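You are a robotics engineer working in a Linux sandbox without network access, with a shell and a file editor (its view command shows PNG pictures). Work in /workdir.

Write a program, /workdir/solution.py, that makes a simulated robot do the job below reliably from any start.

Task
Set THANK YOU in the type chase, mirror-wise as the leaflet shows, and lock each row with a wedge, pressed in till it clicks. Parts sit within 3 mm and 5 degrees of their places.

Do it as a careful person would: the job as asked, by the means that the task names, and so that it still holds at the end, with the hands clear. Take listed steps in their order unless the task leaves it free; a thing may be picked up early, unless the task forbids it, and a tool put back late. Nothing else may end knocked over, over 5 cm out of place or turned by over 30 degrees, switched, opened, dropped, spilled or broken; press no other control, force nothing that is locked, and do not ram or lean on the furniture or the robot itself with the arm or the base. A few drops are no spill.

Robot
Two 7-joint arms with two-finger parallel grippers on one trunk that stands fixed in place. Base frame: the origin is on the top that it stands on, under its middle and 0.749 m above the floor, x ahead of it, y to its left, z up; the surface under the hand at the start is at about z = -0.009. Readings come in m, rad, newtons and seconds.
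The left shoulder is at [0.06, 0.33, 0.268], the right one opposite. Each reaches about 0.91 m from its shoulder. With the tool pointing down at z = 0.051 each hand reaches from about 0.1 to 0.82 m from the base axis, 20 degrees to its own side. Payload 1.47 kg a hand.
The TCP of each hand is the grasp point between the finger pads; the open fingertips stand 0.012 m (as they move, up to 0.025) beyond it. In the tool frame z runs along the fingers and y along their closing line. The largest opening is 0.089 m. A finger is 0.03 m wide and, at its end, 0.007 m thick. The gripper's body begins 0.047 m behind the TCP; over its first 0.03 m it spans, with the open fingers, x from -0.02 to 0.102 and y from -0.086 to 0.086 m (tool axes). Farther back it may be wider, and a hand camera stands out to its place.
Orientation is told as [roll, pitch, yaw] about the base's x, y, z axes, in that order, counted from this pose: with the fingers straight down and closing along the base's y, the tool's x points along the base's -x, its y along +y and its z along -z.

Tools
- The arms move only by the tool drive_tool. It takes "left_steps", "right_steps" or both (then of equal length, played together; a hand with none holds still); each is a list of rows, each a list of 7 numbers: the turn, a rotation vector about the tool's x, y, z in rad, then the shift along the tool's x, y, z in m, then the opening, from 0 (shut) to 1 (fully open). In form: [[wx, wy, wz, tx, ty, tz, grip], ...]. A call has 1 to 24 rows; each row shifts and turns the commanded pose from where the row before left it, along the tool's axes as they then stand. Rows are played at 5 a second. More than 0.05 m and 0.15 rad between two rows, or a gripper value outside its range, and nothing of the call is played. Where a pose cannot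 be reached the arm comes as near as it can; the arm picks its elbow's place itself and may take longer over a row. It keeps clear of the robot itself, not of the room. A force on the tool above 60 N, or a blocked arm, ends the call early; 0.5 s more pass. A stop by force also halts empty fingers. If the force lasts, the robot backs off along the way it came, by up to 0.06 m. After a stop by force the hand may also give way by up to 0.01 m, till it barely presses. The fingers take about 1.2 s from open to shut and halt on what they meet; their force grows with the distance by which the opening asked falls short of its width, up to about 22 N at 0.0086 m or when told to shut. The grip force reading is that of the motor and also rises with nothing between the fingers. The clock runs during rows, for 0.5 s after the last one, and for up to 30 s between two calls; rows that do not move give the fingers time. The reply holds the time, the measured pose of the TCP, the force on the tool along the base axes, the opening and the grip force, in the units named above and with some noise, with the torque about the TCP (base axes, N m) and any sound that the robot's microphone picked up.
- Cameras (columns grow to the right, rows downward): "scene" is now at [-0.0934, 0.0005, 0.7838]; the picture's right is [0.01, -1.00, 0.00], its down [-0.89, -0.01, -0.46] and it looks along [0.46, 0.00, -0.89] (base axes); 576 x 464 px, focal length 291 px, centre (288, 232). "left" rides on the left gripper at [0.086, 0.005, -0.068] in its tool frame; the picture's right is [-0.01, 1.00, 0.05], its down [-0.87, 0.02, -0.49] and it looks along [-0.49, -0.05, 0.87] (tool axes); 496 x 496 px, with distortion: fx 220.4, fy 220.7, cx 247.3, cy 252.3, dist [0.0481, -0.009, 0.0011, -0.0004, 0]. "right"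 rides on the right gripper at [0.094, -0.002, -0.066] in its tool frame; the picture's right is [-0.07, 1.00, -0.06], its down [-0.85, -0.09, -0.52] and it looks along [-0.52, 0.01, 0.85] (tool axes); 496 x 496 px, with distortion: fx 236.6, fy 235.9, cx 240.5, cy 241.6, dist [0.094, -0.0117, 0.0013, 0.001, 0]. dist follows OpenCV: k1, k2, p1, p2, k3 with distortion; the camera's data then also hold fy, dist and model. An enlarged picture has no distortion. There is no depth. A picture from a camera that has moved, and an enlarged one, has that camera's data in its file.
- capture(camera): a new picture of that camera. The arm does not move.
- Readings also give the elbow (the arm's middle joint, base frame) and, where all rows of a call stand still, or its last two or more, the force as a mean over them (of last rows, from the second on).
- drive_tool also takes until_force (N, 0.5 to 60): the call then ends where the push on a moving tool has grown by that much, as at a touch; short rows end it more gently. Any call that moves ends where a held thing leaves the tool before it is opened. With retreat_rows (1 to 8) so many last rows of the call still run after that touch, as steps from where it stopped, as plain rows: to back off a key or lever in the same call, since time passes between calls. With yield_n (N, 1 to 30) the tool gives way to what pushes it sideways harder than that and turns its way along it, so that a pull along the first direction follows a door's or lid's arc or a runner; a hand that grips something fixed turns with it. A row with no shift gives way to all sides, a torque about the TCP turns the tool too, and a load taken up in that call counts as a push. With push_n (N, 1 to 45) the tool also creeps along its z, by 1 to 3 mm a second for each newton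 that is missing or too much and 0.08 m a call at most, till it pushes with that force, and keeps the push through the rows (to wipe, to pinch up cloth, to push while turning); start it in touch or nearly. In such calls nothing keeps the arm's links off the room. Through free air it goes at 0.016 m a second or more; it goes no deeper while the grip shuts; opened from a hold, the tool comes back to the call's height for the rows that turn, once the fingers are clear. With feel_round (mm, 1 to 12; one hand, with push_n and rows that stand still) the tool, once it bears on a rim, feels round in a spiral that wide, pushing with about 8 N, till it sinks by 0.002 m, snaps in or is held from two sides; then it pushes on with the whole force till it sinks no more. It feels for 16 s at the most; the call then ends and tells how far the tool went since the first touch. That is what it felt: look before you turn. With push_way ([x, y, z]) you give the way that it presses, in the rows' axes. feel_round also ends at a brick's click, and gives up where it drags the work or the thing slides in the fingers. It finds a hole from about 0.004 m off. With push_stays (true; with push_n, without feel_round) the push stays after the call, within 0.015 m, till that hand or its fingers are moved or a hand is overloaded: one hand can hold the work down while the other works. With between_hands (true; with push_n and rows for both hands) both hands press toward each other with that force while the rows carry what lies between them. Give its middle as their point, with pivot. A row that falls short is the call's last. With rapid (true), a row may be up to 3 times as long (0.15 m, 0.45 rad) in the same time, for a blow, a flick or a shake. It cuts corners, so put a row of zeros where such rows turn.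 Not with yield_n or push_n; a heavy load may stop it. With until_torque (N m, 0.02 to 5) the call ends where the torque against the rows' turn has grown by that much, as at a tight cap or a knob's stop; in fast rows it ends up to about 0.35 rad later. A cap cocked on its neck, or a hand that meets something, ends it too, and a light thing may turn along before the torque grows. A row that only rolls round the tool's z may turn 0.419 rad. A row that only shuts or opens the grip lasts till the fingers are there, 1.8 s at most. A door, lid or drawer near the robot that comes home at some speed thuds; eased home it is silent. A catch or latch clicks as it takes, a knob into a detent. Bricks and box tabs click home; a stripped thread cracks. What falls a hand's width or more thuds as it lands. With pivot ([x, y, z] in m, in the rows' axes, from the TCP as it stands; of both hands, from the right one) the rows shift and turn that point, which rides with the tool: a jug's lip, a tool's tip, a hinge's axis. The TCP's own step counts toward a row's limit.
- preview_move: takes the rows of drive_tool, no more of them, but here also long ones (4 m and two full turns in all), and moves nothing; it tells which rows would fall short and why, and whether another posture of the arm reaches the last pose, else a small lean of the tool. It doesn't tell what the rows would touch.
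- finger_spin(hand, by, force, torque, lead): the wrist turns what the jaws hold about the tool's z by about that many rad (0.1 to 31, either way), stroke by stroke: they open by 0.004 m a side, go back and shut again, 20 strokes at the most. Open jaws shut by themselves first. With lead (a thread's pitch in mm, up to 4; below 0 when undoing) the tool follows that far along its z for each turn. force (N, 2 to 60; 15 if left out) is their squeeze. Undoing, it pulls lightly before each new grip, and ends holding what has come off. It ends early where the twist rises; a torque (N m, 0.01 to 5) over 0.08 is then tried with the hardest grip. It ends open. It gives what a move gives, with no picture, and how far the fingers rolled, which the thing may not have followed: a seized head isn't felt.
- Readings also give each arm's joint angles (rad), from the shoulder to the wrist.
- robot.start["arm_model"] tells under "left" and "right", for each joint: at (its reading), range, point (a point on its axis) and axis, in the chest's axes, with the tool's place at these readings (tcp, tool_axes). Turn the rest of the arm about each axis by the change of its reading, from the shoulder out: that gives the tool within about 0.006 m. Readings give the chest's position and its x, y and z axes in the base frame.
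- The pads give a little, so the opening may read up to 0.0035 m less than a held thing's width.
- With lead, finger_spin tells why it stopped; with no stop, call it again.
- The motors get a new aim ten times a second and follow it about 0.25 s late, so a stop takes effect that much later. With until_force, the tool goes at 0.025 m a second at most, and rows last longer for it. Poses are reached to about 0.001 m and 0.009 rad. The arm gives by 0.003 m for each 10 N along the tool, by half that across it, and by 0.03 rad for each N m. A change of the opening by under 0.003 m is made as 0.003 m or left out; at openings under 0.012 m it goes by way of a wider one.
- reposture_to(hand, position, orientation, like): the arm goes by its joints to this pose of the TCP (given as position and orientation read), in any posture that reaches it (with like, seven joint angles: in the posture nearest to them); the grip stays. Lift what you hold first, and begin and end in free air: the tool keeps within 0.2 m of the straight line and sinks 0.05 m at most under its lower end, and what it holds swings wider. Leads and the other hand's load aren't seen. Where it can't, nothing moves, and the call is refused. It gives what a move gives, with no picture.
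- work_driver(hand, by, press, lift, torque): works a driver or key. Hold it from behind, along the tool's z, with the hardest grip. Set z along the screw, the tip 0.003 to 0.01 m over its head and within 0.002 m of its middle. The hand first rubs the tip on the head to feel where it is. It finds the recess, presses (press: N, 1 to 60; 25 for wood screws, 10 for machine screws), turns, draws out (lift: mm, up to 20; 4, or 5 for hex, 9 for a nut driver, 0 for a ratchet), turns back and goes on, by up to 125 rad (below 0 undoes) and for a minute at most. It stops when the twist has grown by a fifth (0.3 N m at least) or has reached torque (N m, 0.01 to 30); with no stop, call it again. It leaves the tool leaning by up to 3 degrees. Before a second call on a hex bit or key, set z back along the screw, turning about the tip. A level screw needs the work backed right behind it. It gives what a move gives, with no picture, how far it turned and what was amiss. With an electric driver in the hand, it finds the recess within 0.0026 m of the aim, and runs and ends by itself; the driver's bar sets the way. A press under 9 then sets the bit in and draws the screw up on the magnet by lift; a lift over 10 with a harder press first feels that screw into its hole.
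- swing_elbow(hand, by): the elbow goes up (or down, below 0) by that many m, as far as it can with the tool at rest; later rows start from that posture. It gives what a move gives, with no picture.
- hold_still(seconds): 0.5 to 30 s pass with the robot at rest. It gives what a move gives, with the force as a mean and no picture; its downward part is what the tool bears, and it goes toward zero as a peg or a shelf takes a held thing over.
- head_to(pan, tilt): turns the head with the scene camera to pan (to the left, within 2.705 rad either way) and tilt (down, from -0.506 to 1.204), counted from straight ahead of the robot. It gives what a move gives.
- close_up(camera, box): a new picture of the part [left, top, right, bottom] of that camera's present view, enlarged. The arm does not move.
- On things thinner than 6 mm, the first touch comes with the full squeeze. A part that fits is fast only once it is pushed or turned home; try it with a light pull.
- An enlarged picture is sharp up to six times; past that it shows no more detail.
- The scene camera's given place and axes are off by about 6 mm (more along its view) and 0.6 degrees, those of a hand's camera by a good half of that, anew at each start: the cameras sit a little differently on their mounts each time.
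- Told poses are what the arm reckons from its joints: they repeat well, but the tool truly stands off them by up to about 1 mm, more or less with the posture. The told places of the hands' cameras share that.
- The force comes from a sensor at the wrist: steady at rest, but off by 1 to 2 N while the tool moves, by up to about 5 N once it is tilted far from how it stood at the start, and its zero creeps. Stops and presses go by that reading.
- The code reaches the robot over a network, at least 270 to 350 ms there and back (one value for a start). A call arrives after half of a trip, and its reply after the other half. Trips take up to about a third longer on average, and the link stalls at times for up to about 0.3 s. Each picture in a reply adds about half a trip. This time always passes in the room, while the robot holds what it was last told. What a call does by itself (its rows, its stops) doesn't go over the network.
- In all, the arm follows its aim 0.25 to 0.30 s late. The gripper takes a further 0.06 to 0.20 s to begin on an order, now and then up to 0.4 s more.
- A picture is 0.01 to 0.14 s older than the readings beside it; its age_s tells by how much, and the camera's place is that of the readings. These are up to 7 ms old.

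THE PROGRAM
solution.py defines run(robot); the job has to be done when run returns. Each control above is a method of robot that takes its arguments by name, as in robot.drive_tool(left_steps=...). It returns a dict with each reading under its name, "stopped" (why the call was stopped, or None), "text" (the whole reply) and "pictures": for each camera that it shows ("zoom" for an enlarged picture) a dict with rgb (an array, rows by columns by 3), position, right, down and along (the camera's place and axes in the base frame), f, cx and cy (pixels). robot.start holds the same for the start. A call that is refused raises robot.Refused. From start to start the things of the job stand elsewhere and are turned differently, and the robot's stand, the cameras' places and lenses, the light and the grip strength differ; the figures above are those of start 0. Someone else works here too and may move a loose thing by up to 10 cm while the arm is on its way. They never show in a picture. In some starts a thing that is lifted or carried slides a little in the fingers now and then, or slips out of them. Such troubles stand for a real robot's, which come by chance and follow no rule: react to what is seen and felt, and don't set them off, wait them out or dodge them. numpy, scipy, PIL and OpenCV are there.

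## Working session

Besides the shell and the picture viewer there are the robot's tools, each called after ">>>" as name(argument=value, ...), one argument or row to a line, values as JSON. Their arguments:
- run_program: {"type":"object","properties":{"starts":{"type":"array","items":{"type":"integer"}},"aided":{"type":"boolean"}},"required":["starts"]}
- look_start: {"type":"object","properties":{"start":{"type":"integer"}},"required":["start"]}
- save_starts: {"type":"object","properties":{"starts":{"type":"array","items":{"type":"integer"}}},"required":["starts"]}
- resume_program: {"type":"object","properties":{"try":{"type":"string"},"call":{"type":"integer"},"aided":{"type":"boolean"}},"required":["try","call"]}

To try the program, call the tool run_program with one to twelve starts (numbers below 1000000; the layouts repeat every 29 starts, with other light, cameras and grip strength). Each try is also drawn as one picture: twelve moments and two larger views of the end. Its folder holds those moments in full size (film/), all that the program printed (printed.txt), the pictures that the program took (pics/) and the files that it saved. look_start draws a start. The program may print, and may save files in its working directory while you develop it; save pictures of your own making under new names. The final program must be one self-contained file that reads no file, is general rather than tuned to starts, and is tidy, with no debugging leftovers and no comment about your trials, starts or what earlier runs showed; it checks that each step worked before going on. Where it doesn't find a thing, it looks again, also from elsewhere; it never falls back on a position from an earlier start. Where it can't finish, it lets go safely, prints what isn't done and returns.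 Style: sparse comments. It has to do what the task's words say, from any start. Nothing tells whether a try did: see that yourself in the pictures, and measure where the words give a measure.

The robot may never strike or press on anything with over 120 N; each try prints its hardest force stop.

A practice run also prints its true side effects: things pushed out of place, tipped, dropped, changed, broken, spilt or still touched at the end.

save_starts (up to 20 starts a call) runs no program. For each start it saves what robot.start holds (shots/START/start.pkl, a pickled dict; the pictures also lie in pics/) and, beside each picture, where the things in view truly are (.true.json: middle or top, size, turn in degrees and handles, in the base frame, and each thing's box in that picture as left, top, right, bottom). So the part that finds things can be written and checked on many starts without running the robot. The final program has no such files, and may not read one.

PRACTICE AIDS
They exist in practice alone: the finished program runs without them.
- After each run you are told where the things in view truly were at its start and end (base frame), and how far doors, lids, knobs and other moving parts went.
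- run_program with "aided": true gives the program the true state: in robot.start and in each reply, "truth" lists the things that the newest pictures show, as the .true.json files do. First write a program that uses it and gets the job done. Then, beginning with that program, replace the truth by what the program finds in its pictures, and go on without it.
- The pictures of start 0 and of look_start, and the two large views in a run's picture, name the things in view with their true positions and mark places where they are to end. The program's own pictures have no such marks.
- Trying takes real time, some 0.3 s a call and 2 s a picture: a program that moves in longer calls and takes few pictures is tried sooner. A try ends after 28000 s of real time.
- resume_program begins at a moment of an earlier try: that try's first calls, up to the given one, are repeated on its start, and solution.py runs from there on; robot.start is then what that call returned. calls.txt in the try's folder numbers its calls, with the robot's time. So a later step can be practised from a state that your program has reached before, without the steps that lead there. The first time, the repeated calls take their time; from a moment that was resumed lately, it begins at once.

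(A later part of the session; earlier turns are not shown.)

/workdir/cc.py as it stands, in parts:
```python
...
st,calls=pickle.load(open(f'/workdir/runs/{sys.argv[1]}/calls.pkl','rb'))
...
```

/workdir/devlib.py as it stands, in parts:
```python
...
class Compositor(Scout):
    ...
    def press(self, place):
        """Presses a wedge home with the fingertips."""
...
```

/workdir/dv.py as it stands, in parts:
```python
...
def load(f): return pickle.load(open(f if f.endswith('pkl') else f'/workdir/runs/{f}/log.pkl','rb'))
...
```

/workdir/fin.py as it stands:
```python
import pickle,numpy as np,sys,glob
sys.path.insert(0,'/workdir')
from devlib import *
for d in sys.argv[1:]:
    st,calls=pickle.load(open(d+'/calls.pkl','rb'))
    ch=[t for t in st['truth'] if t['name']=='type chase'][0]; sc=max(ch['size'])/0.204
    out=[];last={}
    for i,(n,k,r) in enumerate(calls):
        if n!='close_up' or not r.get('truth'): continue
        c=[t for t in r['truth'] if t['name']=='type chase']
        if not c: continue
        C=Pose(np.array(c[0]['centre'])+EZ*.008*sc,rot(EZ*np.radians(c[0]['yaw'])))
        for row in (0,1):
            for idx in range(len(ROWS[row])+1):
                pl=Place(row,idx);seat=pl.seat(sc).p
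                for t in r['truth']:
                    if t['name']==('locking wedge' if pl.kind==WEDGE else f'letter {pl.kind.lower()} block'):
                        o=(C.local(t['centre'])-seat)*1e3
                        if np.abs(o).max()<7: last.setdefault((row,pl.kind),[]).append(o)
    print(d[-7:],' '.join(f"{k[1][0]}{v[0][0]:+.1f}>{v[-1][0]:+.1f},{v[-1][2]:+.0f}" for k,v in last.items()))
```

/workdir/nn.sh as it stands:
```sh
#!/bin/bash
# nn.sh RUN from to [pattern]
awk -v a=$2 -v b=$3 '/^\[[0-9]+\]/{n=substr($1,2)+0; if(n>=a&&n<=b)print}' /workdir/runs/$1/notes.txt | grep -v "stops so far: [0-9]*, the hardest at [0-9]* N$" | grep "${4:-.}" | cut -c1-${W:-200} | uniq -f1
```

>>> run_program(
  starts=[49,31,42,11,14,15,16,18,19,37],
  aided=true,
)

```text
start 49: the program ran to its end; ended at 821 s after 415 calls; force stops 0; side effects: none; picture: runs/016_start49/film.png
truly, at the start (base frame, m): type chase middle [0.268, -0.083, 0.001], turned -24.0 degrees; letter t block middle [0.307, -0.264, 0.013], turned -129.0 degrees; letter h block middle [0.208, 0.107, 0.013], turned 119.0 degrees; letter a block middle [0.154, -0.353, 0.013], turned -126.0 degrees; letter n block middle [0.261, -0.237, 0.013], turned -158.0 degrees; letter k block middle [0.374, 0.147, 0.013], turned -46.0 degrees; letter y block middle [0.347, 0.063, 0.013], turned -176.0 degrees; letter o block middle [0.292, 0.168, 0.013], turned 95.0 degrees; letter u block middle [0.347, -0.401, 0.013], turned -61.0 degrees; locking wedge middle [0.252, 0.082, 0.008], turned 166.0 degrees; locking wedge middle [0.159, -0.234, 0.0], turned -169.0 degrees; type leaflet middle [0.522, -0.168, 0.126], turned -96.0 degrees; right type board middle [0.251, -0.333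, -0.003], turned -78.0 degrees; left type board middle [0.292, 0.141, -0.003], turned -95.0 degrees
truly, at the end (base frame, m): type chase middle [0.208, -0.066, 0.001], turned -25.0 degrees; letter t block middle [0.282, -0.069, 0.011], turned -25.0 degrees; letter h block middle [0.258, -0.058, 0.011], turned 155.0 degrees; letter a block middle [0.23, -0.045, 0.011], turned -25.0 degrees; letter n block middle [0.202, -0.032, 0.011], turned 155.0 degrees; letter k block middle [0.174, -0.019, 0.011], turned -25.0 degrees; letter y block middle [0.225, -0.106, 0.011], turned -25.0 degrees; letter o block middle [0.198, -0.094, 0.011], turned -25.0 degrees; letter u block middle [0.176, -0.083, 0.011], turned -25.0 degrees; locking wedge middle [0.151, -0.008, 0.01], turned 155.0 degrees; locking wedge middle [0.157, -0.074, 0.01], turned 155.0 degrees; yellow star t-shirt middle [0.4, 0.375, 0.029], its own corners (two of the hem, then the upper outer ends) [[0.399, 0.296, -0.001], [0.396, 0.368, -0.002], [0.501, 0.418, -0.002], [0.32, 0.325, -0.002]], the middle of its top edge [0.428, 0.458, 0.002], 21% lying open; shirt basket middle [0.409, 0.372, 0.034], turned -4.0 degrees; right type board middle [0.251, -0.333, -0.003], turned -78.0 degrees; type leaflet middle [0.522, -0.168, 0.126], turned -96.0 degrees; left type board middle [0.292, 0.141, -0.003], turned -95.0 degrees
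THANK YOU is set and both rows are locked.
calls 415 cpu 59 troubles ['[28] TROUBLE the chase was not felt where it was seen', '[344] TROUBLE the fingers met something on the way to the wedge']

start 31: the program ran to its end; ended at 583 s after 310 calls; force stops 0; side effects: none; picture: runs/016_start31/film.png
truly, at the start (base frame, m): type chase middle [0.263, -0.031, 0.0], turned -11.0 degrees; letter t block middle [0.18, -0.166, 0.004], turned 23.0 degrees; letter h block middle [0.398, 0.28, 0.012], turned 127.0 degrees; letter a block middle [0.257, -0.249, 0.012], turned -140.0 degrees; letter n block middle [0.275, -0.186, 0.012], turned 65.0 degrees; letter k block middle [0.294, 0.284, 0.012], turned -101.0 degrees; letter y block middle [0.427, 0.165, 0.012], turned -6.0 degrees; letter o block middle [0.371, 0.224, 0.012], turned 20.0 degrees; letter u block middle [0.375, -0.316, 0.012], turned 30.0 degrees; locking wedge middle [0.233, 0.266, 0.007], turned 161.0 degrees; locking wedge middle [0.335, -0.187, 0.007], turned 87.0 degrees; type leaflet middle [0.55, -0.03, 0.124], turned -95.0 degrees; right type board middle [0.302, -0.25, -0.004], turned -99.0 degrees; left type board middle [0.335, 0.226, -0.004], turned -97.0 degrees; yellow star t-shirt middle [0.438, 0.459, 0.027], its own corners (two of the hem, then the upper outer ends) [[0.437, 0.38, -0.003], [0.434, 0.453, -0.003], [0.539, 0.502, -0.003], [0.358, 0.41, -0.003]], the middle of its top edge [0.466, 0.542, 0.001], 20% lying open; shirt basket middle [0.447, 0.456, 0.035], turned -4.0 degrees
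truly, at the end (base frame, m): type chase middle [0.263, -0.031, 0.0], turned -11.0 degrees; letter t block middle [0.338, -0.016, 0.01], turned -11.0 degrees; letter h block middle [0.311, -0.01, 0.01], turned -11.0 degrees; letter a block middle [0.28, -0.004, 0.01], turned -11.0 degrees; letter n block middle [0.249, 0.001, 0.01], turned -11.0 degrees; letter k block middle [0.218, 0.007, 0.01], turned -11.0 degrees; letter y block middle [0.291, -0.066, 0.01], turned -11.0 degrees; letter o block middle [0.261, -0.06, 0.01], turned -11.0 degrees; letter u block middle [0.236, -0.056, 0.01], turned -11.0 degrees; locking wedge middle [0.214, -0.051, 0.009], turned -11.0 degrees; locking wedge middle [0.193, 0.012, 0.009], turned 169.0 degrees; yellow star t-shirt middle [0.438, 0.459, 0.027], its own corners (two of the hem, then the upper outer ends) [[0.437, 0.38, -0.003], [0.434, 0.453, -0.003], [0.539, 0.502, -0.003], [0.358, 0.41, -0.003]], the middle of its top edge [0.466, 0.542, 0.001], 20% lying open; shirt basket middle [0.447, 0.456, 0.035], turned -4.0 degrees; right type board middle [0.302, -0.25, -0.004], turned -99.0 degrees; left type board middle [0.335, 0.226, -0.004], turned -97.0 degrees
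THANK YOU is set and both rows are locked.
calls 310 cpu 18 troubles []

start 42: the program ran to its end; ended at 660 s after 354 calls; force stops 0; side effects: none; picture: runs/016_start42/film.png
truly, at the start (base frame, m): type chase middle [0.183, -0.101, 0.0], turned 0.0 degrees; letter t block middle [0.403, -0.196, 0.004], turned -38.0 degrees; letter h block middle [0.337, 0.108, 0.012], turned 43.0 degrees; letter a block middle [0.311, -0.411, 0.009], turned -170.0 degrees; letter n block middle [0.319, -0.36, 0.012], turned 102.0 degrees; letter k block middle [0.173, 0.184, 0.012], turned 5.0 degrees; letter y block middle [0.367, -0.292, 0.012], turned 47.0 degrees; letter o block middle [0.272, 0.219, 0.012], turned -56.0 degrees; letter u block middle [0.151, 0.11, 0.012], turned -14.0 degrees; locking wedge middle [0.327, 0.236, 0.008], turned 84.0 degrees; locking wedge middle [0.301, -0.224, 0.007], turned 91.0 degrees; type leaflet middle [0.523, -0.052, 0.125], turned -82.0 degrees; right type board middle [0.319, -0.311, -0.003], turned -89.0 degrees; left type board middle [0.243, 0.157, -0.003], turned -91.0 degrees
truly, at the end (base frame, m): type chase middle [0.183, -0.102, 0.0], turned 0.0 degrees; letter t block middle [0.251, -0.074, 0.01], turned 0.0 degrees; letter h block middle [0.224, -0.073, 0.01], turned 0.0 degrees; letter a block middle [0.194, -0.074, 0.01], turned 0.0 degrees; letter n block middle [0.164, -0.074, 0.01], turned 180.0 degrees; letter k block middle [0.133, -0.074, 0.01], turned 0.0 degrees; letter y block middle [0.215, -0.13, 0.01], turned 0.0 degrees; letter o block middle [0.186, -0.129, 0.01], turned -180.0 degrees; letter u block middle [0.162, -0.13, 0.01], turned 0.0 degrees; locking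 wedge middle [0.141, -0.13, 0.009], turned -180.0 degrees; locking wedge middle [0.109, -0.074, 0.009], turned -180.0 degrees; yellow star t-shirt middle [0.29, 0.411, 0.028], its own corners (two of the hem, then the upper outer ends) [[0.307, 0.334, -0.002], [0.288, 0.404, -0.003], [0.38, 0.475, -0.003], [0.223, 0.345, -0.003]], the middle of its top edge [0.3, 0.498, 0.001], 21% lying open; shirt basket middle [0.3, 0.41, 0.033], turned 9.0 degrees; right type board middle [0.319, -0.311, -0.003], turned -89.0 degrees; left type board middle [0.243, 0.157, -0.003], turned -91.0 degrees; type leaflet middle [0.523, -0.052, 0.125], turned -82.0 degrees
THANK YOU is set and both rows are locked.
calls 354 cpu 23 troubles []

start 11: the program ran to its end; ended at 727 s after 393 calls; force stops 0; side effects: none; picture: runs/016_start11/film.png
truly, at the start (base frame, m): type chase middle [0.274, -0.01, 0.004], turned 173.0 degrees; letter t block middle [0.249, -0.284, 0.016], turned 32.0 degrees; letter h block middle [0.409, -0.196, 0.016], turned -95.0 degrees; letter a block middle [0.328, -0.26, 0.016], turned 97.0 degrees; letter n block middle [0.259, 0.285, 0.016], turned 57.0 degrees; letter k block middle [0.382, 0.269, 0.016], turned 16.0 degrees; letter y block middle [0.413, 0.162, 0.016], turned 79.0 degrees; letter o block middle [0.213, -0.207, 0.016], turned 11.0 degrees; letter u block middle [0.314, 0.178, 0.016], turned 173.0 degrees; locking wedge middle [0.244, 0.203, 0.011], turned 65.0 degrees; locking wedge middle [0.43, -0.285, 0.011], turned 1.0 degrees; type leaflet middle [0.563, 0.022, 0.129], turned -93.0 degrees; left type board middle [0.299, 0.215, 0.001], turned -85.0 degrees; right type board middle [0.323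, -0.258, 0.001], turned -84.0 degrees; yellow star t-shirt middle [0.399, 0.469, 0.032], its own corners (two of the hem, then the upper outer ends) [[0.405, 0.39, 0.002], [0.396, 0.462, 0.002], [0.497, 0.519, 0.002], [0.323, 0.413, 0.002]], the middle of its top edge [0.421, 0.553, 0.006], 20% lying open; shirt basket middle [0.409, 0.466, 0.039], turned 1.0 degrees
truly, at the end (base frame, m): type chase middle [0.278, -0.014, 0.004], turned 173.0 degrees; letter t block middle [0.209, -0.033, 0.014], turned 173.0 degrees; letter h block middle [0.235, -0.036, 0.014], turned -7.0 degrees; letter a block middle [0.264, -0.04, 0.014], turned 173.0 degrees; letter n block middle [0.294, -0.044, 0.014], turned -7.0 degrees; letter k block middle [0.323, -0.047, 0.014], turned 173.0 degrees; letter y block middle [0.251, 0.017, 0.014], turned 173.0 degrees; letter o block middle [0.279, 0.014, 0.014], turned -7.0 degrees; letter u block middle [0.303, 0.01, 0.014], turned 173.0 degrees; locking wedge middle [0.323, 0.008, 0.013], turned 173.0 degrees; locking wedge middle [0.347, -0.051, 0.013], turned -7.0 degrees; yellow star t-shirt middle [0.399, 0.469, 0.032], its own corners (two of the hem, then the upper outer ends) [[0.405, 0.39, 0.002], [0.396, 0.462, 0.002], [0.497, 0.519, 0.002], [0.323, 0.413, 0.002]], the middle of its top edge [0.421, 0.553, 0.006], 20% lying open; shirt basket middle [0.409, 0.466, 0.039], turned 1.0 degrees; right type board middle [0.323, -0.258, 0.001], turned -84.0 degrees; left type board middle [0.299, 0.215, 0.001], turned -85.0 degrees
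THANK YOU is set and both rows are locked.
calls 393 cpu 22 troubles ['[274] TROUBLE the Y is not in the fingers']

start 14: the program ran to its end; ended at 1008 s after 513 calls; force stops 0; side effects: none; picture: runs/016_start14/film.png
truly, at the start (base frame, m): type chase middle [0.301, -0.047, 0.003], turned 177.0 degrees; letter t block middle [0.28, -0.337, 0.015], turned -86.0 degrees; letter h block middle [0.191, 0.103, 0.013], turned -12.0 degrees; letter a block middle [0.298, -0.182, 0.015], turned 14.0 degrees; letter n block middle [0.363, 0.283, 0.015], turned -160.0 degrees; letter k block middle [0.309, 0.182, 0.015], turned -121.0 degrees; letter y block middle [0.195, -0.3, 0.015], turned -85.0 degrees; letter o block middle [0.306, 0.269, 0.015], turned 5.0 degrees; letter u block middle [0.178, -0.185, 0.015], turned -173.0 degrees; locking wedge middle [0.177, 0.235, 0.01], turned -154.0 degrees; locking wedge middle [0.262, -0.297, 0.01], turned -70.0 degrees; type leaflet middle [0.542, 0.022, 0.128], turned -94.0 degrees; right type board middle [0.259, -0.252, -0.001], turned -92.0 degrees; left type board middle [0.273, 0.202, -0.001], turned -94.0 degrees; yellow star t-shirt middle [0.387, 0.436, 0.031], its own corners (two of the hem, then the upper outer ends) [[0.388, 0.356, 0.001], [0.383, 0.429, 0.001], [0.487, 0.48, 0.0], [0.307, 0.384, 0.0]], the middle of its top edge [0.413, 0.518, 0.004], 20% lying open
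truly, at the end (base frame, m): type chase middle [0.301, -0.047, 0.003], turned 177.0 degrees; letter t block middle [0.232, -0.072, 0.013], turned 177.0 degrees; letter h block middle [0.259, -0.073, 0.013], turned -3.0 degrees; letter a block middle [0.289, -0.075, 0.013], turned 177.0 degrees; letter n block middle [0.319, -0.077, 0.013], turned 177.0 degrees; letter k block middle [0.35, -0.078, 0.013], turned 177.0 degrees; letter y block middle [0.27, -0.017, 0.013], turned 177.0 degrees; letter o block middle [0.3, -0.019, 0.013], turned -3.0 degrees; letter u block middle [0.325, -0.02, 0.013], turned 177.0 degrees; locking wedge middle [0.345, -0.021, 0.012], turned 177.0 degrees; locking wedge middle [0.374, -0.079, 0.012], turned 177.0 degrees; yellow star t-shirt middle [0.387, 0.436, 0.031], its own corners (two of the hem, then the upper outer ends) [[0.388, 0.356, 0.001], [0.383, 0.429, 0.001], [0.487, 0.48, 0.0], [0.307, 0.384, 0.0]], the middle of its top edge [0.413, 0.518, 0.004], 20% lying open; shirt basket middle [0.396, 0.432, 0.036], turned -2.0 degrees; right type board middle [0.259, -0.252, -0.001], turned -92.0 degrees; left type board middle [0.273, 0.202, -0.001], turned -94.0 degrees
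THANK YOU is set and both rows are locked.
calls 513 cpu 51 troubles ['[69] TROUBLE the T is not in the fingers', '[281] TROUBLE the wedge of THANK did not click', '[454] TROUBLE the wedge is not in the fingers']

start 15: the program ran to its end; ended at 740 s after 392 calls; force stops 0; side effects: none; picture: runs/016_start15/film.png
truly, at the start (base frame, m): type chase middle [0.333, -0.032, 0.0], turned -12.0 degrees; letter t block middle [0.278, -0.174, 0.008], turned -158.0 degrees; letter h block middle [0.221, 0.289, 0.011], turned -151.0 degrees; letter a block middle [0.406, -0.362, 0.007], turned -96.0 degrees; letter n block middle [0.392, -0.205, 0.011], turned 4.0 degrees; letter k block middle [0.241, -0.22, 0.011], turned -6.0 degrees; letter y block middle [0.37, 0.279, 0.011], turned 40.0 degrees; letter o block middle [0.35, 0.174, 0.011], turned 158.0 degrees; letter u block middle [0.271, 0.219, 0.011], turned 35.0 degrees; locking wedge middle [0.159, 0.166, -0.001], turned 7.0 degrees; locking wedge middle [0.39, -0.326, 0.007], turned 8.0 degrees; left type board middle [0.273, 0.215, -0.004], turned -84.0 degrees; type leaflet middle [0.569, 0.001, 0.125], turned -86.0 degrees; yellow star t-shirt middle [0.345, 0.451, 0.028], its own corners (two of the hem, then the upper outer ends) [[0.357, 0.372, -0.002], [0.342, 0.443, -0.002], [0.438, 0.51, -0.003], [0.274, 0.388, -0.003]], the middle of its top edge [0.359, 0.536, 0.001], 21% lying open; shirt basket middle [0.354, 0.449, 0.033], turned 6.0 degrees; right type board middle [0.321, -0.268, -0.004], turned -84.0 degrees
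truly, at the end (base frame, m): type chase middle [0.333, -0.032, 0.0], turned -12.0 degrees; letter t block middle [0.4, -0.02, 0.009], turned -12.0 degrees; letter h block middle [0.376, -0.015, 0.009], turned 168.0 degrees; letter a block middle [0.349, -0.009, 0.009], turned -12.0 degrees; letter n block middle [0.321, -0.004, 0.009], turned -12.0 degrees; letter k block middle [0.294, 0.003, 0.009], turned -11.0 degrees; letter y block middle [0.357, -0.064, 0.009], turned -12.0 degrees; letter o block middle [0.331, -0.058, 0.009], turned 168.0 degrees; letter u block middle [0.308, -0.054, 0.009], turned -12.0 degrees; locking wedge middle [0.271, 0.007, 0.008], turned 169.0 degrees; locking wedge middle [0.29, -0.05, 0.008], turned 168.0 degrees; yellow star t-shirt middle [0.345, 0.451, 0.028], its own corners (two of the hem, then the upper outer ends) [[0.357, 0.372, -0.002], [0.342, 0.443, -0.002], [0.438, 0.51, -0.003], [0.274, 0.388, -0.003]], the middle of its top edge [0.359, 0.536, 0.001], 21% lying open; shirt basket middle [0.354, 0.449, 0.033], turned 6.0 degrees; right type board middle [0.321, -0.268, -0.004], turned -84.0 degrees; left type board middle [0.273, 0.215, -0.004], turned -84.0 degrees
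THANK YOU is set and both rows are locked.
calls 392 cpu 34 troubles ['[184] TROUBLE no free way was found for the left arm', '[338] TROUBLE the wedge is not in the fingers']

start 16: the program ran to its end; ended at 644 s after 346 calls; force stops 0; side effects: none; picture: runs/016_start16/film.png
truly, at the start (base frame, m): type chase middle [0.328, -0.118, -0.001], turned 13.0 degrees; letter t block middle [0.275, 0.221, 0.01], turned -139.0 degrees; letter h block middle [0.403, 0.128, 0.01], turned -100.0 degrees; letter a block middle [0.426, -0.364, 0.01], turned -142.0 degrees; letter n block middle [0.429, 0.072, 0.01], turned 131.0 degrees; letter k block middle [0.271, 0.094, 0.01], turned -169.0 degrees; letter y block middle [0.313, -0.336, 0.01], turned 102.0 degrees; letter o block middle [0.409, -0.254, 0.01], turned -153.0 degrees; letter u block middle [0.445, -0.294, 0.01], turned -133.0 degrees; locking wedge middle [0.326, 0.224, 0.006], turned 106.0 degrees; locking wedge middle [0.244, -0.248, 0.003], turned -126.0 degrees; type leaflet middle [0.618, -0.019, 0.123], turned -82.0 degrees; right type board middle [0.372, -0.307, -0.006], turned -83.0 degrees; left type board middle [0.343, 0.158, -0.006], turned -85.0 degrees
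truly, at the end (base frame, m): type chase middle [0.328, -0.119, -0.001], turned 13.0 degrees; letter t block middle [0.389, -0.076, 0.009], turned 13.0 degrees; letter h block middle [0.362, -0.082, 0.009], turned -167.0 degrees; letter a block middle [0.332, -0.089, 0.009], turned 13.0 degrees; letter n block middle [0.302, -0.096, 0.009], turned -167.0 degrees; letter k block middle [0.272, -0.103, 0.009], turned 13.0 degrees; letter y block middle [0.367, -0.14, 0.009], turned 13.0 degrees; letter o block middle [0.337, -0.147, 0.009], turned -167.0 degrees; letter u block middle [0.313, -0.153, 0.009], turned 13.0 degrees; locking wedge middle [0.292, -0.157, 0.007], turned 14.0 degrees; locking wedge middle [0.247, -0.108, 0.007], turned 13.0 degrees; yellow star t-shirt middle [0.419, 0.411, 0.026], its own corners (two of the hem, then the upper outer ends) [[0.43, 0.332, -0.004], [0.416, 0.403, -0.004], [0.513, 0.467, -0.005], [0.346, 0.35, -0.005]], the middle of its top edge [0.435, 0.496, -0.001], 20% lying open; shirt basket middle [0.428, 0.408, 0.032], turned 4.0 degrees; right type board middle [0.372, -0.307, -0.006], turned -83.0 degrees; left type board middle [0.343, 0.158, -0.006], turned -85.0 degrees; mailer leaflet middle [0.34, 0.77, 0.143], turned -86.0 degrees
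THANK YOU is set and both rows are locked.
calls 346 cpu 21 troubles ['[300] TROUBLE the wedge is not in the fingers']

start 18: the program ran to its end; ended at 682 s after 359 calls; force stops 0; side effects: none; picture: runs/016_start18/film.png
truly, at the start (base frame, m): type chase middle [0.264, -0.084, 0.001], turned 179.0 degrees; letter t block middle [0.239, 0.095, 0.013], turned -54.0 degrees; letter h block middle [0.282, 0.2, 0.013], turned 94.0 degrees; letter a block middle [0.202, -0.276, 0.013], turned -87.0 degrees; letter n block middle [0.323, 0.073, 0.013], turned -122.0 degrees; letter k block middle [0.384, -0.245, 0.005], turned -78.0 degrees; letter y block middle [0.335, 0.125, 0.013], turned -16.0 degrees; letter o block middle [0.257, -0.272, 0.013], turned 63.0 degrees; letter u block middle [0.293, -0.4, 0.013], turned -149.0 degrees; locking wedge middle [0.203, 0.147, 0.008], turned -135.0 degrees; locking wedge middle [0.261, -0.33, 0.008], turned 154.0 degrees; right type board middle [0.278, -0.351, -0.004], turned -98.0 degrees; type leaflet middle [0.563, -0.107, 0.125], turned -92.0 degrees; left type board middle [0.3, 0.142, -0.004], turned -97.0 degrees; yellow star t-shirt middle [0.405, 0.375, 0.028], its own corners (two of the hem, then the upper outer ends) [[0.406, 0.295, -0.002], [0.401, 0.368, -0.003], [0.506, 0.419, -0.003], [0.326, 0.324, -0.003]], the middle of its top edge [0.432, 0.457, 0.001], 20% lying open; shirt basket middle [0.415, 0.371, 0.033], turned -3.0 degrees
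truly, at the end (base frame, m): type chase middle [0.262, -0.084, 0.001], turned 179.0 degrees; letter t block middle [0.189, -0.113, 0.011], turned 179.0 degrees; letter h block middle [0.218, -0.113, 0.011], turned 179.0 degrees; letter a block middle [0.25, -0.114, 0.011], turned 179.0 degrees; letter n block middle [0.283, -0.114, 0.011], turned 179.0 degrees; letter k block middle [0.316, -0.115, 0.011], turned 179.0 degrees; letter y block middle [0.228, -0.053, 0.011], turned 179.0 degrees; letter o block middle [0.26, -0.053, 0.011], turned -1.0 degrees; letter u block middle [0.286, -0.054, 0.011], turned 179.0 degrees; locking wedge middle [0.308, -0.054, 0.01], turned 179.0 degrees; locking wedge middle [0.342, -0.115, 0.01], turned 179.0 degrees; yellow star t-shirt middle [0.405, 0.375, 0.028], its own corners (two of the hem, then the upper outer ends) [[0.406, 0.295, -0.002], [0.401, 0.368, -0.003], [0.506, 0.419, -0.003], [0.326, 0.324, -0.003]], the middle of its top edge [0.432, 0.457, 0.001], 20% lying open; shirt basket middle [0.415, 0.371, 0.033], turned -3.0 degrees; right type board middle [0.278, -0.351, -0.004], turned -98.0 degrees; left type board middle [0.3, 0.142, -0.004], turned -97.0 degrees; mailer leaflet middle [0.372, 0.742, 0.145], turned -93.0 degrees
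THANK YOU is set and both rows are locked.
calls 359 cpu 21 troubles []

start 19: the program ran to its end; ended at 664 s after 347 calls; force stops 0; side effects: none; picture: runs/016_start19/film.png
truly, at the start (base frame, m): type chase middle [0.377, -0.062, 0.0], turned 177.0 degrees; letter t block middle [0.428, -0.37, 0.008], turned -52.0 degrees; letter h block middle [0.351, 0.259, 0.011], turned 117.0 degrees; letter a block middle [0.321, -0.372, 0.009], turned -172.0 degrees; letter n block middle [0.516, 0.256, 0.011], turned -127.0 degrees; letter k block middle [0.398, -0.275, 0.011], turned 79.0 degrees; letter y block middle [0.444, 0.115, 0.011], turned -79.0 degrees; letter o block middle [0.355, -0.307, 0.011], turned 132.0 degrees; letter u block middle [0.357, 0.198, 0.011], turned -81.0 degrees; locking wedge middle [0.301, 0.213, 0.007], turned 137.0 degrees; locking wedge middle [0.299, -0.225, 0.007], turned 48.0 degrees; left type board middle [0.389, 0.203, -0.004], turned -104.0 degrees; type leaflet middle [0.637, -0.145, 0.125], turned -93.0 degrees; yellow star t-shirt middle [0.481, 0.433, 0.028], its own corners (two of the hem, then the upper outer ends) [[0.483, 0.354, -0.003], [0.477, 0.427, -0.003], [0.581, 0.479, -0.003], [0.402, 0.382, -0.003]], the middle of its top edge [0.506, 0.516, 0.001], 20% lying open; shirt basket middle [0.49, 0.43, 0.032], turned -2.0 degrees; right type board middle [0.355, -0.274, -0.004], turned -85.0 degrees
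truly, at the end (base frame, m): type chase middle [0.377, -0.062, 0.0], turned 177.0 degrees; letter t block middle [0.309, -0.087, 0.01], turned 177.0 degrees; letter h block middle [0.335, -0.088, 0.01], turned -3.0 degrees; letter a block middle [0.365, -0.09, 0.01], turned 177.0 degrees; letter n block middle [0.395, -0.091, 0.01], turned -3.0 degrees; letter k block middle [0.424, -0.092, 0.01], turned 177.0 degrees; letter y block middle [0.346, -0.034, 0.01], turned 177.0 degrees; letter o block middle [0.375, -0.035, 0.01], turned 177.0 degrees; letter u block middle [0.4, -0.036, 0.01], turned 177.0 degrees; locking wedge middle [0.42, -0.037, 0.008], turned 177.0 degrees; locking wedge middle [0.448, -0.094, 0.008], turned -3.0 degrees; right type board middle [0.355, -0.274, -0.004], turned -85.0 degrees; yellow star t-shirt middle [0.481, 0.433, 0.028], its own corners (two of the hem, then the upper outer ends) [[0.483, 0.354, -0.003], [0.477, 0.427, -0.003], [0.581, 0.479, -0.003], [0.402, 0.382, -0.003]], the middle of its top edge [0.506, 0.516, 0.001], 20% lying open; shirt basket middle [0.49, 0.43, 0.032], turned -2.0 degrees; left type board middle [0.389, 0.203, -0.004], turned -104.0 degrees; type leaflet middle [0.637, -0.145, 0.125], turned -93.0 degrees
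THANK YOU is set and both rows are locked.
calls 347 cpu 16 troubles ['[88] TROUBLE the fingers did not close on the H', '[92] TROUBLE the H is not where it was']

start 37: the program ran to its end; ended at 745 s after 391 calls; force stops 0; side effects: none; picture: runs/016_start37/film.png
truly, at the start (base frame, m): type chase middle [0.267, -0.154, 0.004], turned 0.0 degrees; letter t block middle [0.342, -0.316, 0.015], turned 72.0 degrees; letter h block middle [0.374, -0.41, 0.015], turned -9.0 degrees; letter a block middle [0.26, -0.431, 0.015], turned -66.0 degrees; letter n block middle [0.45, 0.08, 0.015], turned -148.0 degrees; letter k block middle [0.339, 0.128, 0.015], turned -127.0 degrees; letter y block middle [0.508, 0.15, 0.012], turned -142.0 degrees; letter o block middle [0.28, -0.288, 0.015], turned -177.0 degrees; letter u block middle [0.299, 0.0, 0.015], turned 102.0 degrees; locking wedge middle [0.41, 0.139, 0.01], turned 161.0 degrees; locking wedge middle [0.249, -0.274, 0.01], turned 148.0 degrees; type leaflet middle [0.574, -0.222, 0.128], turned -101.0 degrees; right type board middle [0.309, -0.376, -0.001], turned -102.0 degrees; left type board middle [0.377, 0.074, -0.001], turned -104.0 degrees; yellow star t-shirt middle [0.509, 0.308, 0.031], its own corners (two of the hem, then the upper outer ends) [[0.5, 0.229, 0.001], [0.504, 0.302, 0.001], [0.614, 0.34, 0.0], [0.424, 0.267, 0.0]], the middle of its top edge [0.545, 0.387, 0.004], 20% lying open; shirt basket middle [0.517, 0.303, 0.04], turned -10.0 degrees
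truly, at the end (base frame, m): type chase middle [0.267, -0.154, 0.004], turned 0.0 degrees; letter t block middle [0.339, -0.124, 0.014], turned 0.0 degrees; letter h block middle [0.31, -0.125, 0.014], turned 0.0 degrees; letter a block middle [0.278, -0.124, 0.014], turned 0.0 degrees; letter n block middle [0.246, -0.124, 0.014], turned 180.0 degrees; letter k block middle [0.214, -0.124, 0.014], turned 0.0 degrees; letter y block middle [0.301, -0.184, 0.014], turned 0.0 degrees; letter o block middle [0.27, -0.184, 0.014], turned 0.0 degrees; letter u block middle [0.242, -0.184, 0.014], turned 0.0 degrees; locking wedge middle [0.222, -0.184, 0.012], turned -180.0 degrees; locking wedge middle [0.188, -0.124, 0.012], turned -180.0 degrees; right type board middle [0.309, -0.376, -0.001], turned -102.0 degrees; yellow star t-shirt middle [0.509, 0.308, 0.031], its own corners (two of the hem, then the upper outer ends) [[0.5, 0.229, 0.001], [0.504, 0.302, 0.001], [0.614, 0.34, 0.0], [0.424, 0.267, 0.0]], the middle of its top edge [0.545, 0.387, 0.004], 20% lying open; shirt basket middle [0.517, 0.303, 0.04], turned -10.0 degrees; type leaflet middle [0.574, -0.222, 0.128], turned -101.0 degrees; mailer leaflet middle [0.518, 0.676, 0.148], turned -100.0 degrees
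THANK YOU is set and both rows are locked.
calls 391 cpu 26 troubles ['[227] TROUBLE the wedge sits badly in the fingers']
```

```bash
cd /workdir && cp -r src src_v2; python3 fin.py runs/016* | cut -c1-200; W=190 ./nn.sh 016_start14 255 300 | grep -v "options\|letter\|outline"
```

```text
start11 T-1.1>+0.0,+0 H-0.8>+0.3,+0 A-0.8>+0.4,+0 N+0.3>+0.2,+0 K+0.4>+0.4,+0 w+0.5>-0.6,+1 Y+0.2>-0.8,+0 O-0.1>-0.1,+0 U+0.8>-0.2,+0 w+0.4>-0.6,+1
start14 T-0.2>-0.2,+0 H-0.1>-0.1,+0 A+0.9>-0.1,+0 N+0.7>+0.7,+0 K-0.2>-0.2,+0 w-0.4>-0.4,+1 Y+0.4>+0.4,+0 O-0.1>-0.1,+0 U-0.3>-0.3,+0 w-0.1>-0.1,+1
start15 T+0.2>+0.2,-0 H+0.8>+0.8,-0 A+0.0>+1.0,-0 N+1.2>+1.2,-0 K+1.2>+1.2,-0 w+0.0>+0.0,+1 Y-3.8>+0.3,-0 O+1.1>+1.1,-0 U+0.8>+0.8,-0 w+0.1>+1.0,+1
start16 T-0.3>-0.3,+0 H-0.3>-0.3,+0 A-0.2>-0.2,+0 N+0.8>+0.6,+0 K-0.2>+0.6,+0 w-0.4>-0.4,-0 Y-0.6>+0.3,+0 O-0.2>-0.2,+0 U-0.2>+0.5,+0 w-1.1>-0.1,-0
start18 T+0.4>-0.6,-1 H+0.6>-0.4,-1 A+0.0>+0.0,-1 N+0.3>+0.3,-1 K-0.3>-0.3,-1 w-0.5>-0.5,+0 Y-0.1>-0.1,-1 O-0.2>-0.2,-1 U+0.5>+0.5,-1 w+0.3>+0.3,+0
start19 T+0.1>+0.1,+0 H+0.7>+0.7,+0 A+0.1>+0.1,+0 N+0.3>+0.3,+0 K+0.8>+0.8,+0 w-0.8>+0.2,+0 Y-0.1>+0.9,+0 O+0.9>+0.9,+0 U+0.2>+0.2,+0 w-0.0>-0.0,+0
start31 T+0.3>+0.3,-0 H-0.2>+0.8,-0 A+0.5>+0.5,-0 N+1.2>+1.2,-0 K+0.9>+0.9,-0 w-0.0>+0.2,+1 Y+0.8>+0.8,-0 O+0.9>+0.9,-0 U+0.4>+1.4,-0 w-0.2>-0.2,+1
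start37 T-0.8>+0.2,-0 H-0.1>-0.1,-0 A-0.2>-0.2,-0 N+0.4>+0.4,-0 K+0.3>+0.3,-0 w-0.4>-0.4,-1 Y-0.0>-0.0,-0 O+0.3>+0.3,-0 U-1.4>-1.4,-0 w-0.1>-0.1,-1
start42 T+0.5>+0.5,+0 H+0.5>+0.5,+0 A+0.4>+0.4,+0 N+1.1>+1.1,+0 K+0.1>+0.1,+0 w-0.1>-0.1,+1 Y+0.0>+0.0,+0 O+0.5>+0.5,+0 U+0.2>+1.2,+0 w+0.2>+0.2,+1
start49 T-0.5>-0.5,+0 H-0.7>+0.6,+0 A+0.3>+0.3,+0 N+0.7>+0.7,+0 K+0.4>+0.4,+0 w-0.5>-0.9,+1 Y-0.3>-0.3,+0 O+0.2>+0.2,+0 U+0.3>+0.8,+0 w+0.2>+0.2,+1
[255]   refit wedge [383.35 -13.04  21.87] y87.3 t0.5 0.86 moved [ 0.44 -0.46 -0.21]
[258] gripped 33.90 34.28 [-0.6 -0.3  0.3] [ 0.68 -0.31  0.73]
[262] held [-0.15  0.43  0.95] 0.00 0.85
[263] chase [300.94 -47.12  11.72] y177.0 t0.0 0.82
[265] entry 0 True [0.28 0.39 0.51] [0.27 0.52 0.3 ]
[266] pushed [-0.2  -0.47  0.51] [-0.8  0.   0.9] False
[269] chase [300.89 -47.22  11.7 ] y176.9 t0.0 0.85
[269] check wedge 1 [-0.78 -0.42  2.94] [ 0.   -0.    0.19] 0.90
[272] chase [300.82 -47.11  11.8 ] y176.9 t0.0 0.87
[274] press touch [ 0.31 -0.65  1.06] [-0.5 -0.2  0.6]
[275] pressed 18.00 [ 0.91 -1.05  1.16] False
[276] pressed 32.00 [ 0.71 -0.65  1.06] False
[277] pressed 46.00 [ 0.11 -1.45  1.26] False
[278] pressed 55.00 [ 1.21 -1.65  0.86] False
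[281] chase [301.04 -47.19  12.02] y176.9 t0.0 0.87
[281] check wedge 1 [-0.77 -0.27  2.84] [ 0.   -0.   -0.99] 0.90
[281] TROUBLE the wedge of THANK did not click
[281] MOVE wedge right set 0.33 pick 0.33 lean 0.00 -> [373.87 -79.37  12.02] y-3.1 t0.0
[285]   refit wedge [372.91 -79.4   14.97] y-4.0 t0.9 0.94 moved [-0.96 -0.04  2.96]
[288] gripped 33.90 34.28 [-0.1 -0.9  0.6] [-0.13  0.2  -0.27]
[292] held [-1.05  0.24  2.04] 0.00 0.93
[293] chase [300.82 -46.93  11.9 ] y176.8 t0.0 0.87
[295] entry 0 True [-0.59 -0.04  0.84] [-0.21  0.09  0.6 ]
[296] pushed [0.6  0.11 0.84] [ 0.2 -0.1  0.8] False
[299] chase [300.73 -46.85  12.12] y176.7 t0.0 0.88
[299] check wedge 1 [-1.85  0.07  4.21] [-0.  -0.  -0.1] 0.91
```

```bash
cd /workdir && python3 cc.py 016_start14 264-281 @wedge | cut -c1-175; W=120 ./nn.sh 016_start14 300 312; python3 - <<'E'
import pickle
st,c=pickle.load(open('/workdir/runs/016_start14/calls.pkl','rb'))
for i in (265,266,274,275,276,277,278,305,306,307): print(i,c[i-1][2].get('heard'),[l for l in c[i-1][2]['text'].splitlines() if 'hardest' in l or 'stopped' in l or 'heard' in l][-1:])
print([l for l in c[277][2]['text'].splitlines() if 'stopped' in l])
E
cat fin.py
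```

```text
264 drive left 7 rows [ 0.4 -0.4 33.6] g0 f4.0 -> [383.  -80.5  64.9] F [-0.6, -0.5, -0.8] w33.9
265 drive left 12 rows [-0.1  0.1 29. ] g0 f4.0 -> [383.  -80.5  40.6] F [-0.3, -0.5, 0.3] w33.9 STOP
266 drive left 14 rows [-0.  0. 20.] g0 f10.0 -> [383.1 -80.6  40.6] F [-0.8, 0.0, 0.9] w33.9 STOP
267 drive left 2 rows [0. 0. 0.] g40 fNone -> [383.2 -80.6  40.6] F [-0.5, -0.5, 0.2] w40.3
268 drive left 4 rows [ -0.1   0.  -58.1] g40 fNone -> [382.7 -79.8  98.5] F [-0.4, -0.4, -0.1] w40.3
269 close left  [([0.177, 0.235, 0.01], -152.0, 90), ([0.374, -0.08, 0.013], 177.0, 0)]
270 repos left [ 0.385 -0.08   0.096] like [ 0.9   0.34  0.    2.    0.    0.8  -2.3 ] -> [385.5 -80.3  96.3] F [-0.5, -0.4, 0.0] w40.3
271 drive left 2 rows [0. 0. 0.] g0 fNone -> [385.3 -80.3  96.1] F [-0.5, -0.4, -0.1] w0.0
272 close left  [([0.177, 0.235, 0.01], -152.0, 90), ([0.374, -0.08, 0.013], 177.0, 0)]
273 drive left 7 rows [ 0.1  0.2 35. ] g0 f4.0 -> [385. -80.  61.] F [-0.3, -0.4, 0.2] w0.0
274 drive left 8 rows [-0.  0. 19.] g0 f4.0 -> [385.4 -80.5  47.2] F [-0.5, -0.2, 0.6] w0.0 STOP
275 drive left 20 rows [-0. -0. 30.] g0 f18.0 -> [386.  -80.9  47.3] F [-0.6, -0.3, 1.3] w0.0 STOP
276 drive left 20 rows [-0. -0. 30.] g0 f32.0 -> [385.8 -80.5  47.2] F [-0.7, -0.1, 2.0] w0.0 STOP
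277 drive left 20 rows [-0.1 -0.  30. ] g0 f46.0 -> [385.2 -81.3  47.4] F [-0.9, -0.5, 2.1] w0.0 STOP
278 drive left 20 rows [-0.1 -0.1 30. ] g0 f55.0 -> [386.3 -81.5  47. ] F [-0.4, 0.4, 3.8] w0.0 STOP
279 drive left 3 rows [  0.7   0.9 -49.1] g0 fNone -> [386.  -80.7  95.1] F [-0.5, -0.3, -0.1] w0.0
280 drive left 2 rows [0. 0. 0.] g50 fNone -> [385.7 -80.6  95.6] F [-0.6, -0.5, 0.2] w49.9
281 close left  [([0.177, 0.235, 0.01], -152.0, 90), ([0.374, -0.08, 0.013], 176.0, 0)]
[302] chase [301.   -46.93  11.98] y176.8 t0.0 0.88
[304] press touch [-0.17  0.44  0.98] [-0.1 -0.6  1.3]
[305] pressed 18.00 [0.53 0.64 1.08] False
[306] pressed 32.00 [0.53 0.64 1.08] False
[307] pressed 46.00 [0.13 0.74 0.98] False
[308] drive_tool 599.20 heard: snap
[308] pressed 55.00 [-0.27  0.94 -0.42] True
[311] chase [300.94 -46.84  11.99] y176.8 t0.0 0.89
[311] check wedge 1 [ 0.33 -0.01  0.  ] [-0.   -0.   -0.02] 0.93
265 None ["stopped in row 12 (left hand): the force on the tool changed by as much as was asked; the commanded pose now lies on the row's line, as far along as the tool got"]
266 None ["stopped in row 5 (left hand): the force on the tool changed by as much as was asked; the commanded pose now lies on the row's line, as far along as the tool got"]
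274 None ["stopped in row 8 (left hand): the force on the tool changed by as much as was asked; the commanded pose now lies on the row's line, as far along as the tool got"]
275 None ["stopped in row 8 (left hand): the force on the tool changed by as much as was asked; the commanded pose now lies on the row's line, as far along as the tool got"]
276 None ["stopped in row 11 (left hand): the force on the tool changed by as much as was asked; the commanded pose now lies on the row's line, as far along as the tool got"]
277 None ["stopped in row 16 (left hand): the force on the tool changed by as much as was asked; the commanded pose now lies on the row's line, as far along as the tool got"]
278 None ["stopped in row 20 (left hand): the force on the tool changed by as much as was asked; the commanded pose now lies on the row's line, as far along as the tool got"]
305 None ["stopped in row 7 (right hand): the force on the tool changed by as much as was asked; the commanded pose now lies on the row's line, as far along as the tool got"]
306 None ["stopped in row 11 (right hand): the force on the tool changed by as much as was asked; the commanded pose now lies on the row's line, as far along as the tool got"]
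307 None ["stopped in row 14 (right hand): the force on the tool changed by as much as was asked; the commanded pose now lies on the row's line, as far along as the tool got"]
["stopped in row 20 (left hand): the force on the tool changed by as much as was asked; the commanded pose now lies on the row's line, as far along as the tool got"]
import pickle,numpy as np,sys,glob
sys.path.insert(0,'/workdir')
from devlib import *
for d in sys.argv[1:]:
    st,calls=pickle.load(open(d+'/calls.pkl','rb'))
    ch=[t for t in st['truth'] if t['name']=='type chase'][0]; sc=max(ch['size'])/0.204
    out=[];last={}
    for i,(n,k,r) in enumerate(calls):
        if n!='close_up' or not r.get('truth'): continue
        c=[t for t in r['truth'] if t['name']=='type chase']
        if not c: continue
        C=Pose(np.array(c[0]['centre'])+EZ*.008*sc,rot(EZ*np.radians(c[0]['yaw'])))
        for row in (0,1):
            for idx in range(len(ROWS[row])+1):
                pl=Place(row,idx);seat=pl.seat(sc).p
                for t in r['truth']:
                    if t['name']==('locking wedge' if pl.kind==WEDGE else f'letter {pl.kind.lower()} block'):
                        o=(C.local(t['centre'])-seat)*1e3
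                        if np.abs(o).max()<7: last.setdefault((row,pl.kind),[]).append(o)
    print(d[-7:],' '.join(f"{k[1][0]}{v[0][0]:+.1f}>{v[-1][0]:+.1f},{v[-1][2]:+.0f}" for k,v in last.items()))
```

```bash
cd /workdir && cat > pr.py <<'E'
import pickle,glob,re,sys,numpy as np
for f in sorted(sum([glob.glob(f'/workdir/runs/{r}*/calls.pkl') for r in sys.argv[1:]],[])):
    st,c=pickle.load(open(f,'rb'));o=''
    for i,(n,k,r) in enumerate(c):
        if isinstance(r,dict) and (r.get('heard') or k.get('until_force')==55) :
            o+=f" [{i+1}] {k.get('until_force') or k.get('push_n')} {r.get('heard')} {re.findall(r'stopped in row (\d+) .(.)',r['text'])} {re.findall(r'hardest press[^\d]*([\d.]+)',r['text'])}"
    print(f.split('/')[3],o.replace("'",""))
E
python3 pr.py 011 012 015 016; python3 - <<'E'
import pickle
st,c=pickle.load(open('/workdir/runs/016_start14/calls.pkl','rb'))
print([l[:150] for l in c[277][2]['text'].splitlines() if not l.startswith(('left_','right_','chest'))]); print([ (t['name'],{k:v for k,v in t.items() if k not in('name','box')}) for t in c[280][2]['truth'] if 'wedge' in t['name']][-1])
E
```

```text
011_start17  [211] 30.0 snap [(10, l)] [] [307] 50.0 snap [(15, l)] []
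012_start0  [185] 4.0 snap [(4, r)] [] [286] 4.0 snap [(4, r)] []
012_start1 
012_start12  [304] 46.0 snap [(13, r)] [] [428] 46.0 snap [(13, r)] []
012_start20 
012_start3  [308] 46.0 snap [(15, l)] [] [510] 46.0 snap [(14, r)] []
012_start4  [229] 10.0 snap [(10, l)] [] [340] 4.0 snap [(6, l)] []
012_start5  [376] 4.0 snap [(4, l)] [] [512] 4.0 snap [(6, l)] []
012_start8  [220] 18.0 snap [(8, l)] [] [375] 18.0 snap [(8, l)] []
015_start1  [238] 46.0 snap [(16, l)] [] [378] 46.0 snap [(15, l)] []
015_start10  [287] 32.0 snap [(10, l)] [] [416] 32.0 snap [(10, l)] []
015_start13 
015_start2  [318] 32.0 snap [(10, r)] []
015_start20  [266] 32.0 snap [(10, r)] []
015_start6  [232] 32.0 snap [(9, r)] [] [373] 32.0 snap [(10, r)] []
015_start7  [230] 46.0 snap [(16, l)] [] [362] 46.0 snap [(15, r)] []
015_start9  [271] 32.0 snap [(10, l)] [] [426] 32.0 snap [(9, l)] []
016_start11  [260] 46.0 snap [(18, l)] [] [385] 32.0 snap [(13, l)] []
016_start14  [278] 55.0 None [(20, l)] [] [308] 55.0 snap [(17, r)] [] [505] 55.0 snap [(17, r)] []
016_start15  [237] 18.0 snap [(7, r)] [] [384] 18.0 snap [(7, r)] []
016_start16  [225] 32.0 snap [(11, l)] [] [337] 46.0 snap [(16, l)] []
016_start18  [232] 10.0 snap [(5, r)] [] [351] 10.0 snap [(4, r)] []
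016_start19  [238] 32.0 snap [(12, r)] [] [339] 32.0 snap [(12, r)] []
016_start31  [203] 18.0 snap [(7, r)] [] [302] 10.0 snap [(5, r)] []
016_start37  [249] 10.0 snap [(5, l)] [] [381] 4.0 snap [(12, l)] []
016_start42  [230] 10.0 snap [(5, r)] [] [345] 18.0 snap [(7, l)] []
016_start49  [274] 18.0 snap [(7, l)] [] [407] 18.0 snap [(7, l)] []
['clock: 539.7', "left joints allow a turn about the tool's z of: [1.396, -5.934]", 'head pan, tilt: [-0.002, 1.052]', "stopped in row 20 (left hand): the force on the tool changed by as much as was asked; the commanded pose now lies on the row's line, as far along as t"]
('locking wedge', {'centre': [0.374, -0.08, 0.013], 'size': [0.014, 0.034, 0.02], 'yaw': 176.0, 'tilt': 0, 'foot_top_z': [0.003, 0.023]})
```

```bash
cd /workdir && cat > solution.py <<'E'
import numpy as np
from scipy.spatial.transform import Rotation
def run(robot):
    def d(rows,**k): return robot.drive_tool(left_steps=[list(map(float,r)) for r in rows],**k)
    r=d([[0,0,-np.pi/2/12,0,0,0,0]]*12)
    R=Rotation.from_euler('xyz',r['left_orientation']).as_matrix()@np.diag([-1,1,-1])
    r=d([[0,0,0,*((np.array([0.3762,-0.0797,0.058])-r['left_position'])@R),0]])
    for f in (4,34,38,41,44,47,50,53,56):
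        r=d([[0,0,0,0,0,0.0015,0]]*24,until_force=f);print(f,r['left_position'],r.get('heard'))
        if r.get('heard'): break
    d([[0,0,0,0,0,-0.02,0]]*3)
E
```

```text
(no output)
```

>>> resume_program(
  try="016_start14",
  call=273,
  aided=true,
)

```text
start 14: the program ran to its end; ended at 563 s after 12 calls; force stops 2, the hardest at 62 N; side effects: none; picture: runs/017_start14/film.png
truly, at the start (base frame, m): type chase middle [0.301, -0.047, 0.003], turned 177.0 degrees; letter t block middle [0.28, -0.337, 0.015], turned -86.0 degrees; letter h block middle [0.191, 0.103, 0.013], turned -12.0 degrees; letter a block middle [0.298, -0.182, 0.015], turned 14.0 degrees; letter n block middle [0.363, 0.283, 0.015], turned -160.0 degrees; letter k block middle [0.309, 0.182, 0.015], turned -121.0 degrees; letter y block middle [0.195, -0.3, 0.015], turned -85.0 degrees; letter o block middle [0.306, 0.269, 0.015], turned 5.0 degrees; letter u block middle [0.178, -0.185, 0.015], turned -173.0 degrees; locking wedge middle [0.177, 0.235, 0.01], turned -154.0 degrees; locking wedge middle [0.262, -0.297, 0.01], turned -70.0 degrees; type leaflet middle [0.542, 0.022, 0.128], turned -94.0 degrees; right type board middle [0.259, -0.252, -0.001], turned -92.0 degrees; left type board middle [0.273, 0.202, -0.001], turned -94.0 degrees; yellow star t-shirt middle [0.387, 0.436, 0.031], its own corners (two of the hem, then the upper outer ends) [[0.388, 0.356, 0.001], [0.383, 0.429, 0.001], [0.487, 0.48, 0.0], [0.307, 0.384, 0.0]], the middle of its top edge [0.413, 0.518, 0.004], 20% lying open
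truly, at the end (base frame, m): type chase middle [0.301, -0.047, 0.003], turned 177.0 degrees; letter t block middle [0.232, -0.072, 0.013], turned 177.0 degrees; letter h block middle [0.259, -0.073, 0.013], turned -3.0 degrees; letter a block middle [0.289, -0.075, 0.013], turned 177.0 degrees; letter n block middle [0.319, -0.077, 0.013], turned 177.0 degrees; letter k block middle [0.35, -0.078, 0.013], turned 177.0 degrees; letter y block middle [0.195, -0.3, 0.015], turned -85.0 degrees; letter o block middle [0.306, 0.269, 0.015], turned 5.0 degrees; letter u block middle [0.178, -0.185, 0.015], turned -173.0 degrees; locking wedge middle [0.177, 0.235, 0.01], turned -152.0 degrees; locking wedge middle [0.374, -0.08, 0.012], turned 177.0 degrees; type leaflet middle [0.542, 0.022, 0.128], turned -94.0 degrees; right type board middle [0.259, -0.252, -0.001], turned -92.0 degrees; left type board middle [0.273, 0.202, -0.001], turned -94.0 degrees
4 [0.3763, -0.0801, 0.0473] None
34 [0.3774, -0.08, 0.0472] None
38 [0.3771, -0.0803, 0.0472] None
41 [0.3766, -0.08, 0.0472] None
44 [0.3768, -0.0804, 0.0472] None
47 [0.3768, -0.0798, 0.0472] None
50 [0.3769, -0.0797, 0.0472] None
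53 [0.3774, -0.0799, 0.047] None
56 [0.3772, -0.0787, 0.0462] snap
```

```bash
cd /workdir && cat > solution.py <<'E'
import numpy as np
from scipy.spatial.transform import Rotation
def run(robot):
    def d(rows,**k): return robot.drive_tool(left_steps=[list(map(float,r)) for r in rows],**k)
    r=d([[0,0,-np.pi/2/12,0,0,0,0]]*12)
    R=Rotation.from_euler('xyz',r['left_orientation']).as_matrix()@np.diag([-1,1,-1])
    r=d([[0,0,0,*((np.array([0.3762,-0.0797,0.058])-r['left_position'])@R),0]])
    r=d([[0,0,0,0,0,0.0015,0]]*24,until_force=4)
    for f in (25,32,37,41,45):
        r=d([[0,0,0,0,0,0,0]]*12,push_n=f);print(f,r['left_position'],r['left_force'],r.get('heard'),r['stopped'],r['clock'])
        if r.get('heard'): break
    print([l[:150] for l in r['text'].splitlines() if not l.startswith(('left','right','chest','head'))])
    d([[0,0,0,0,0,-0.02,0]]*3)
E
```

```text
(no output)
```

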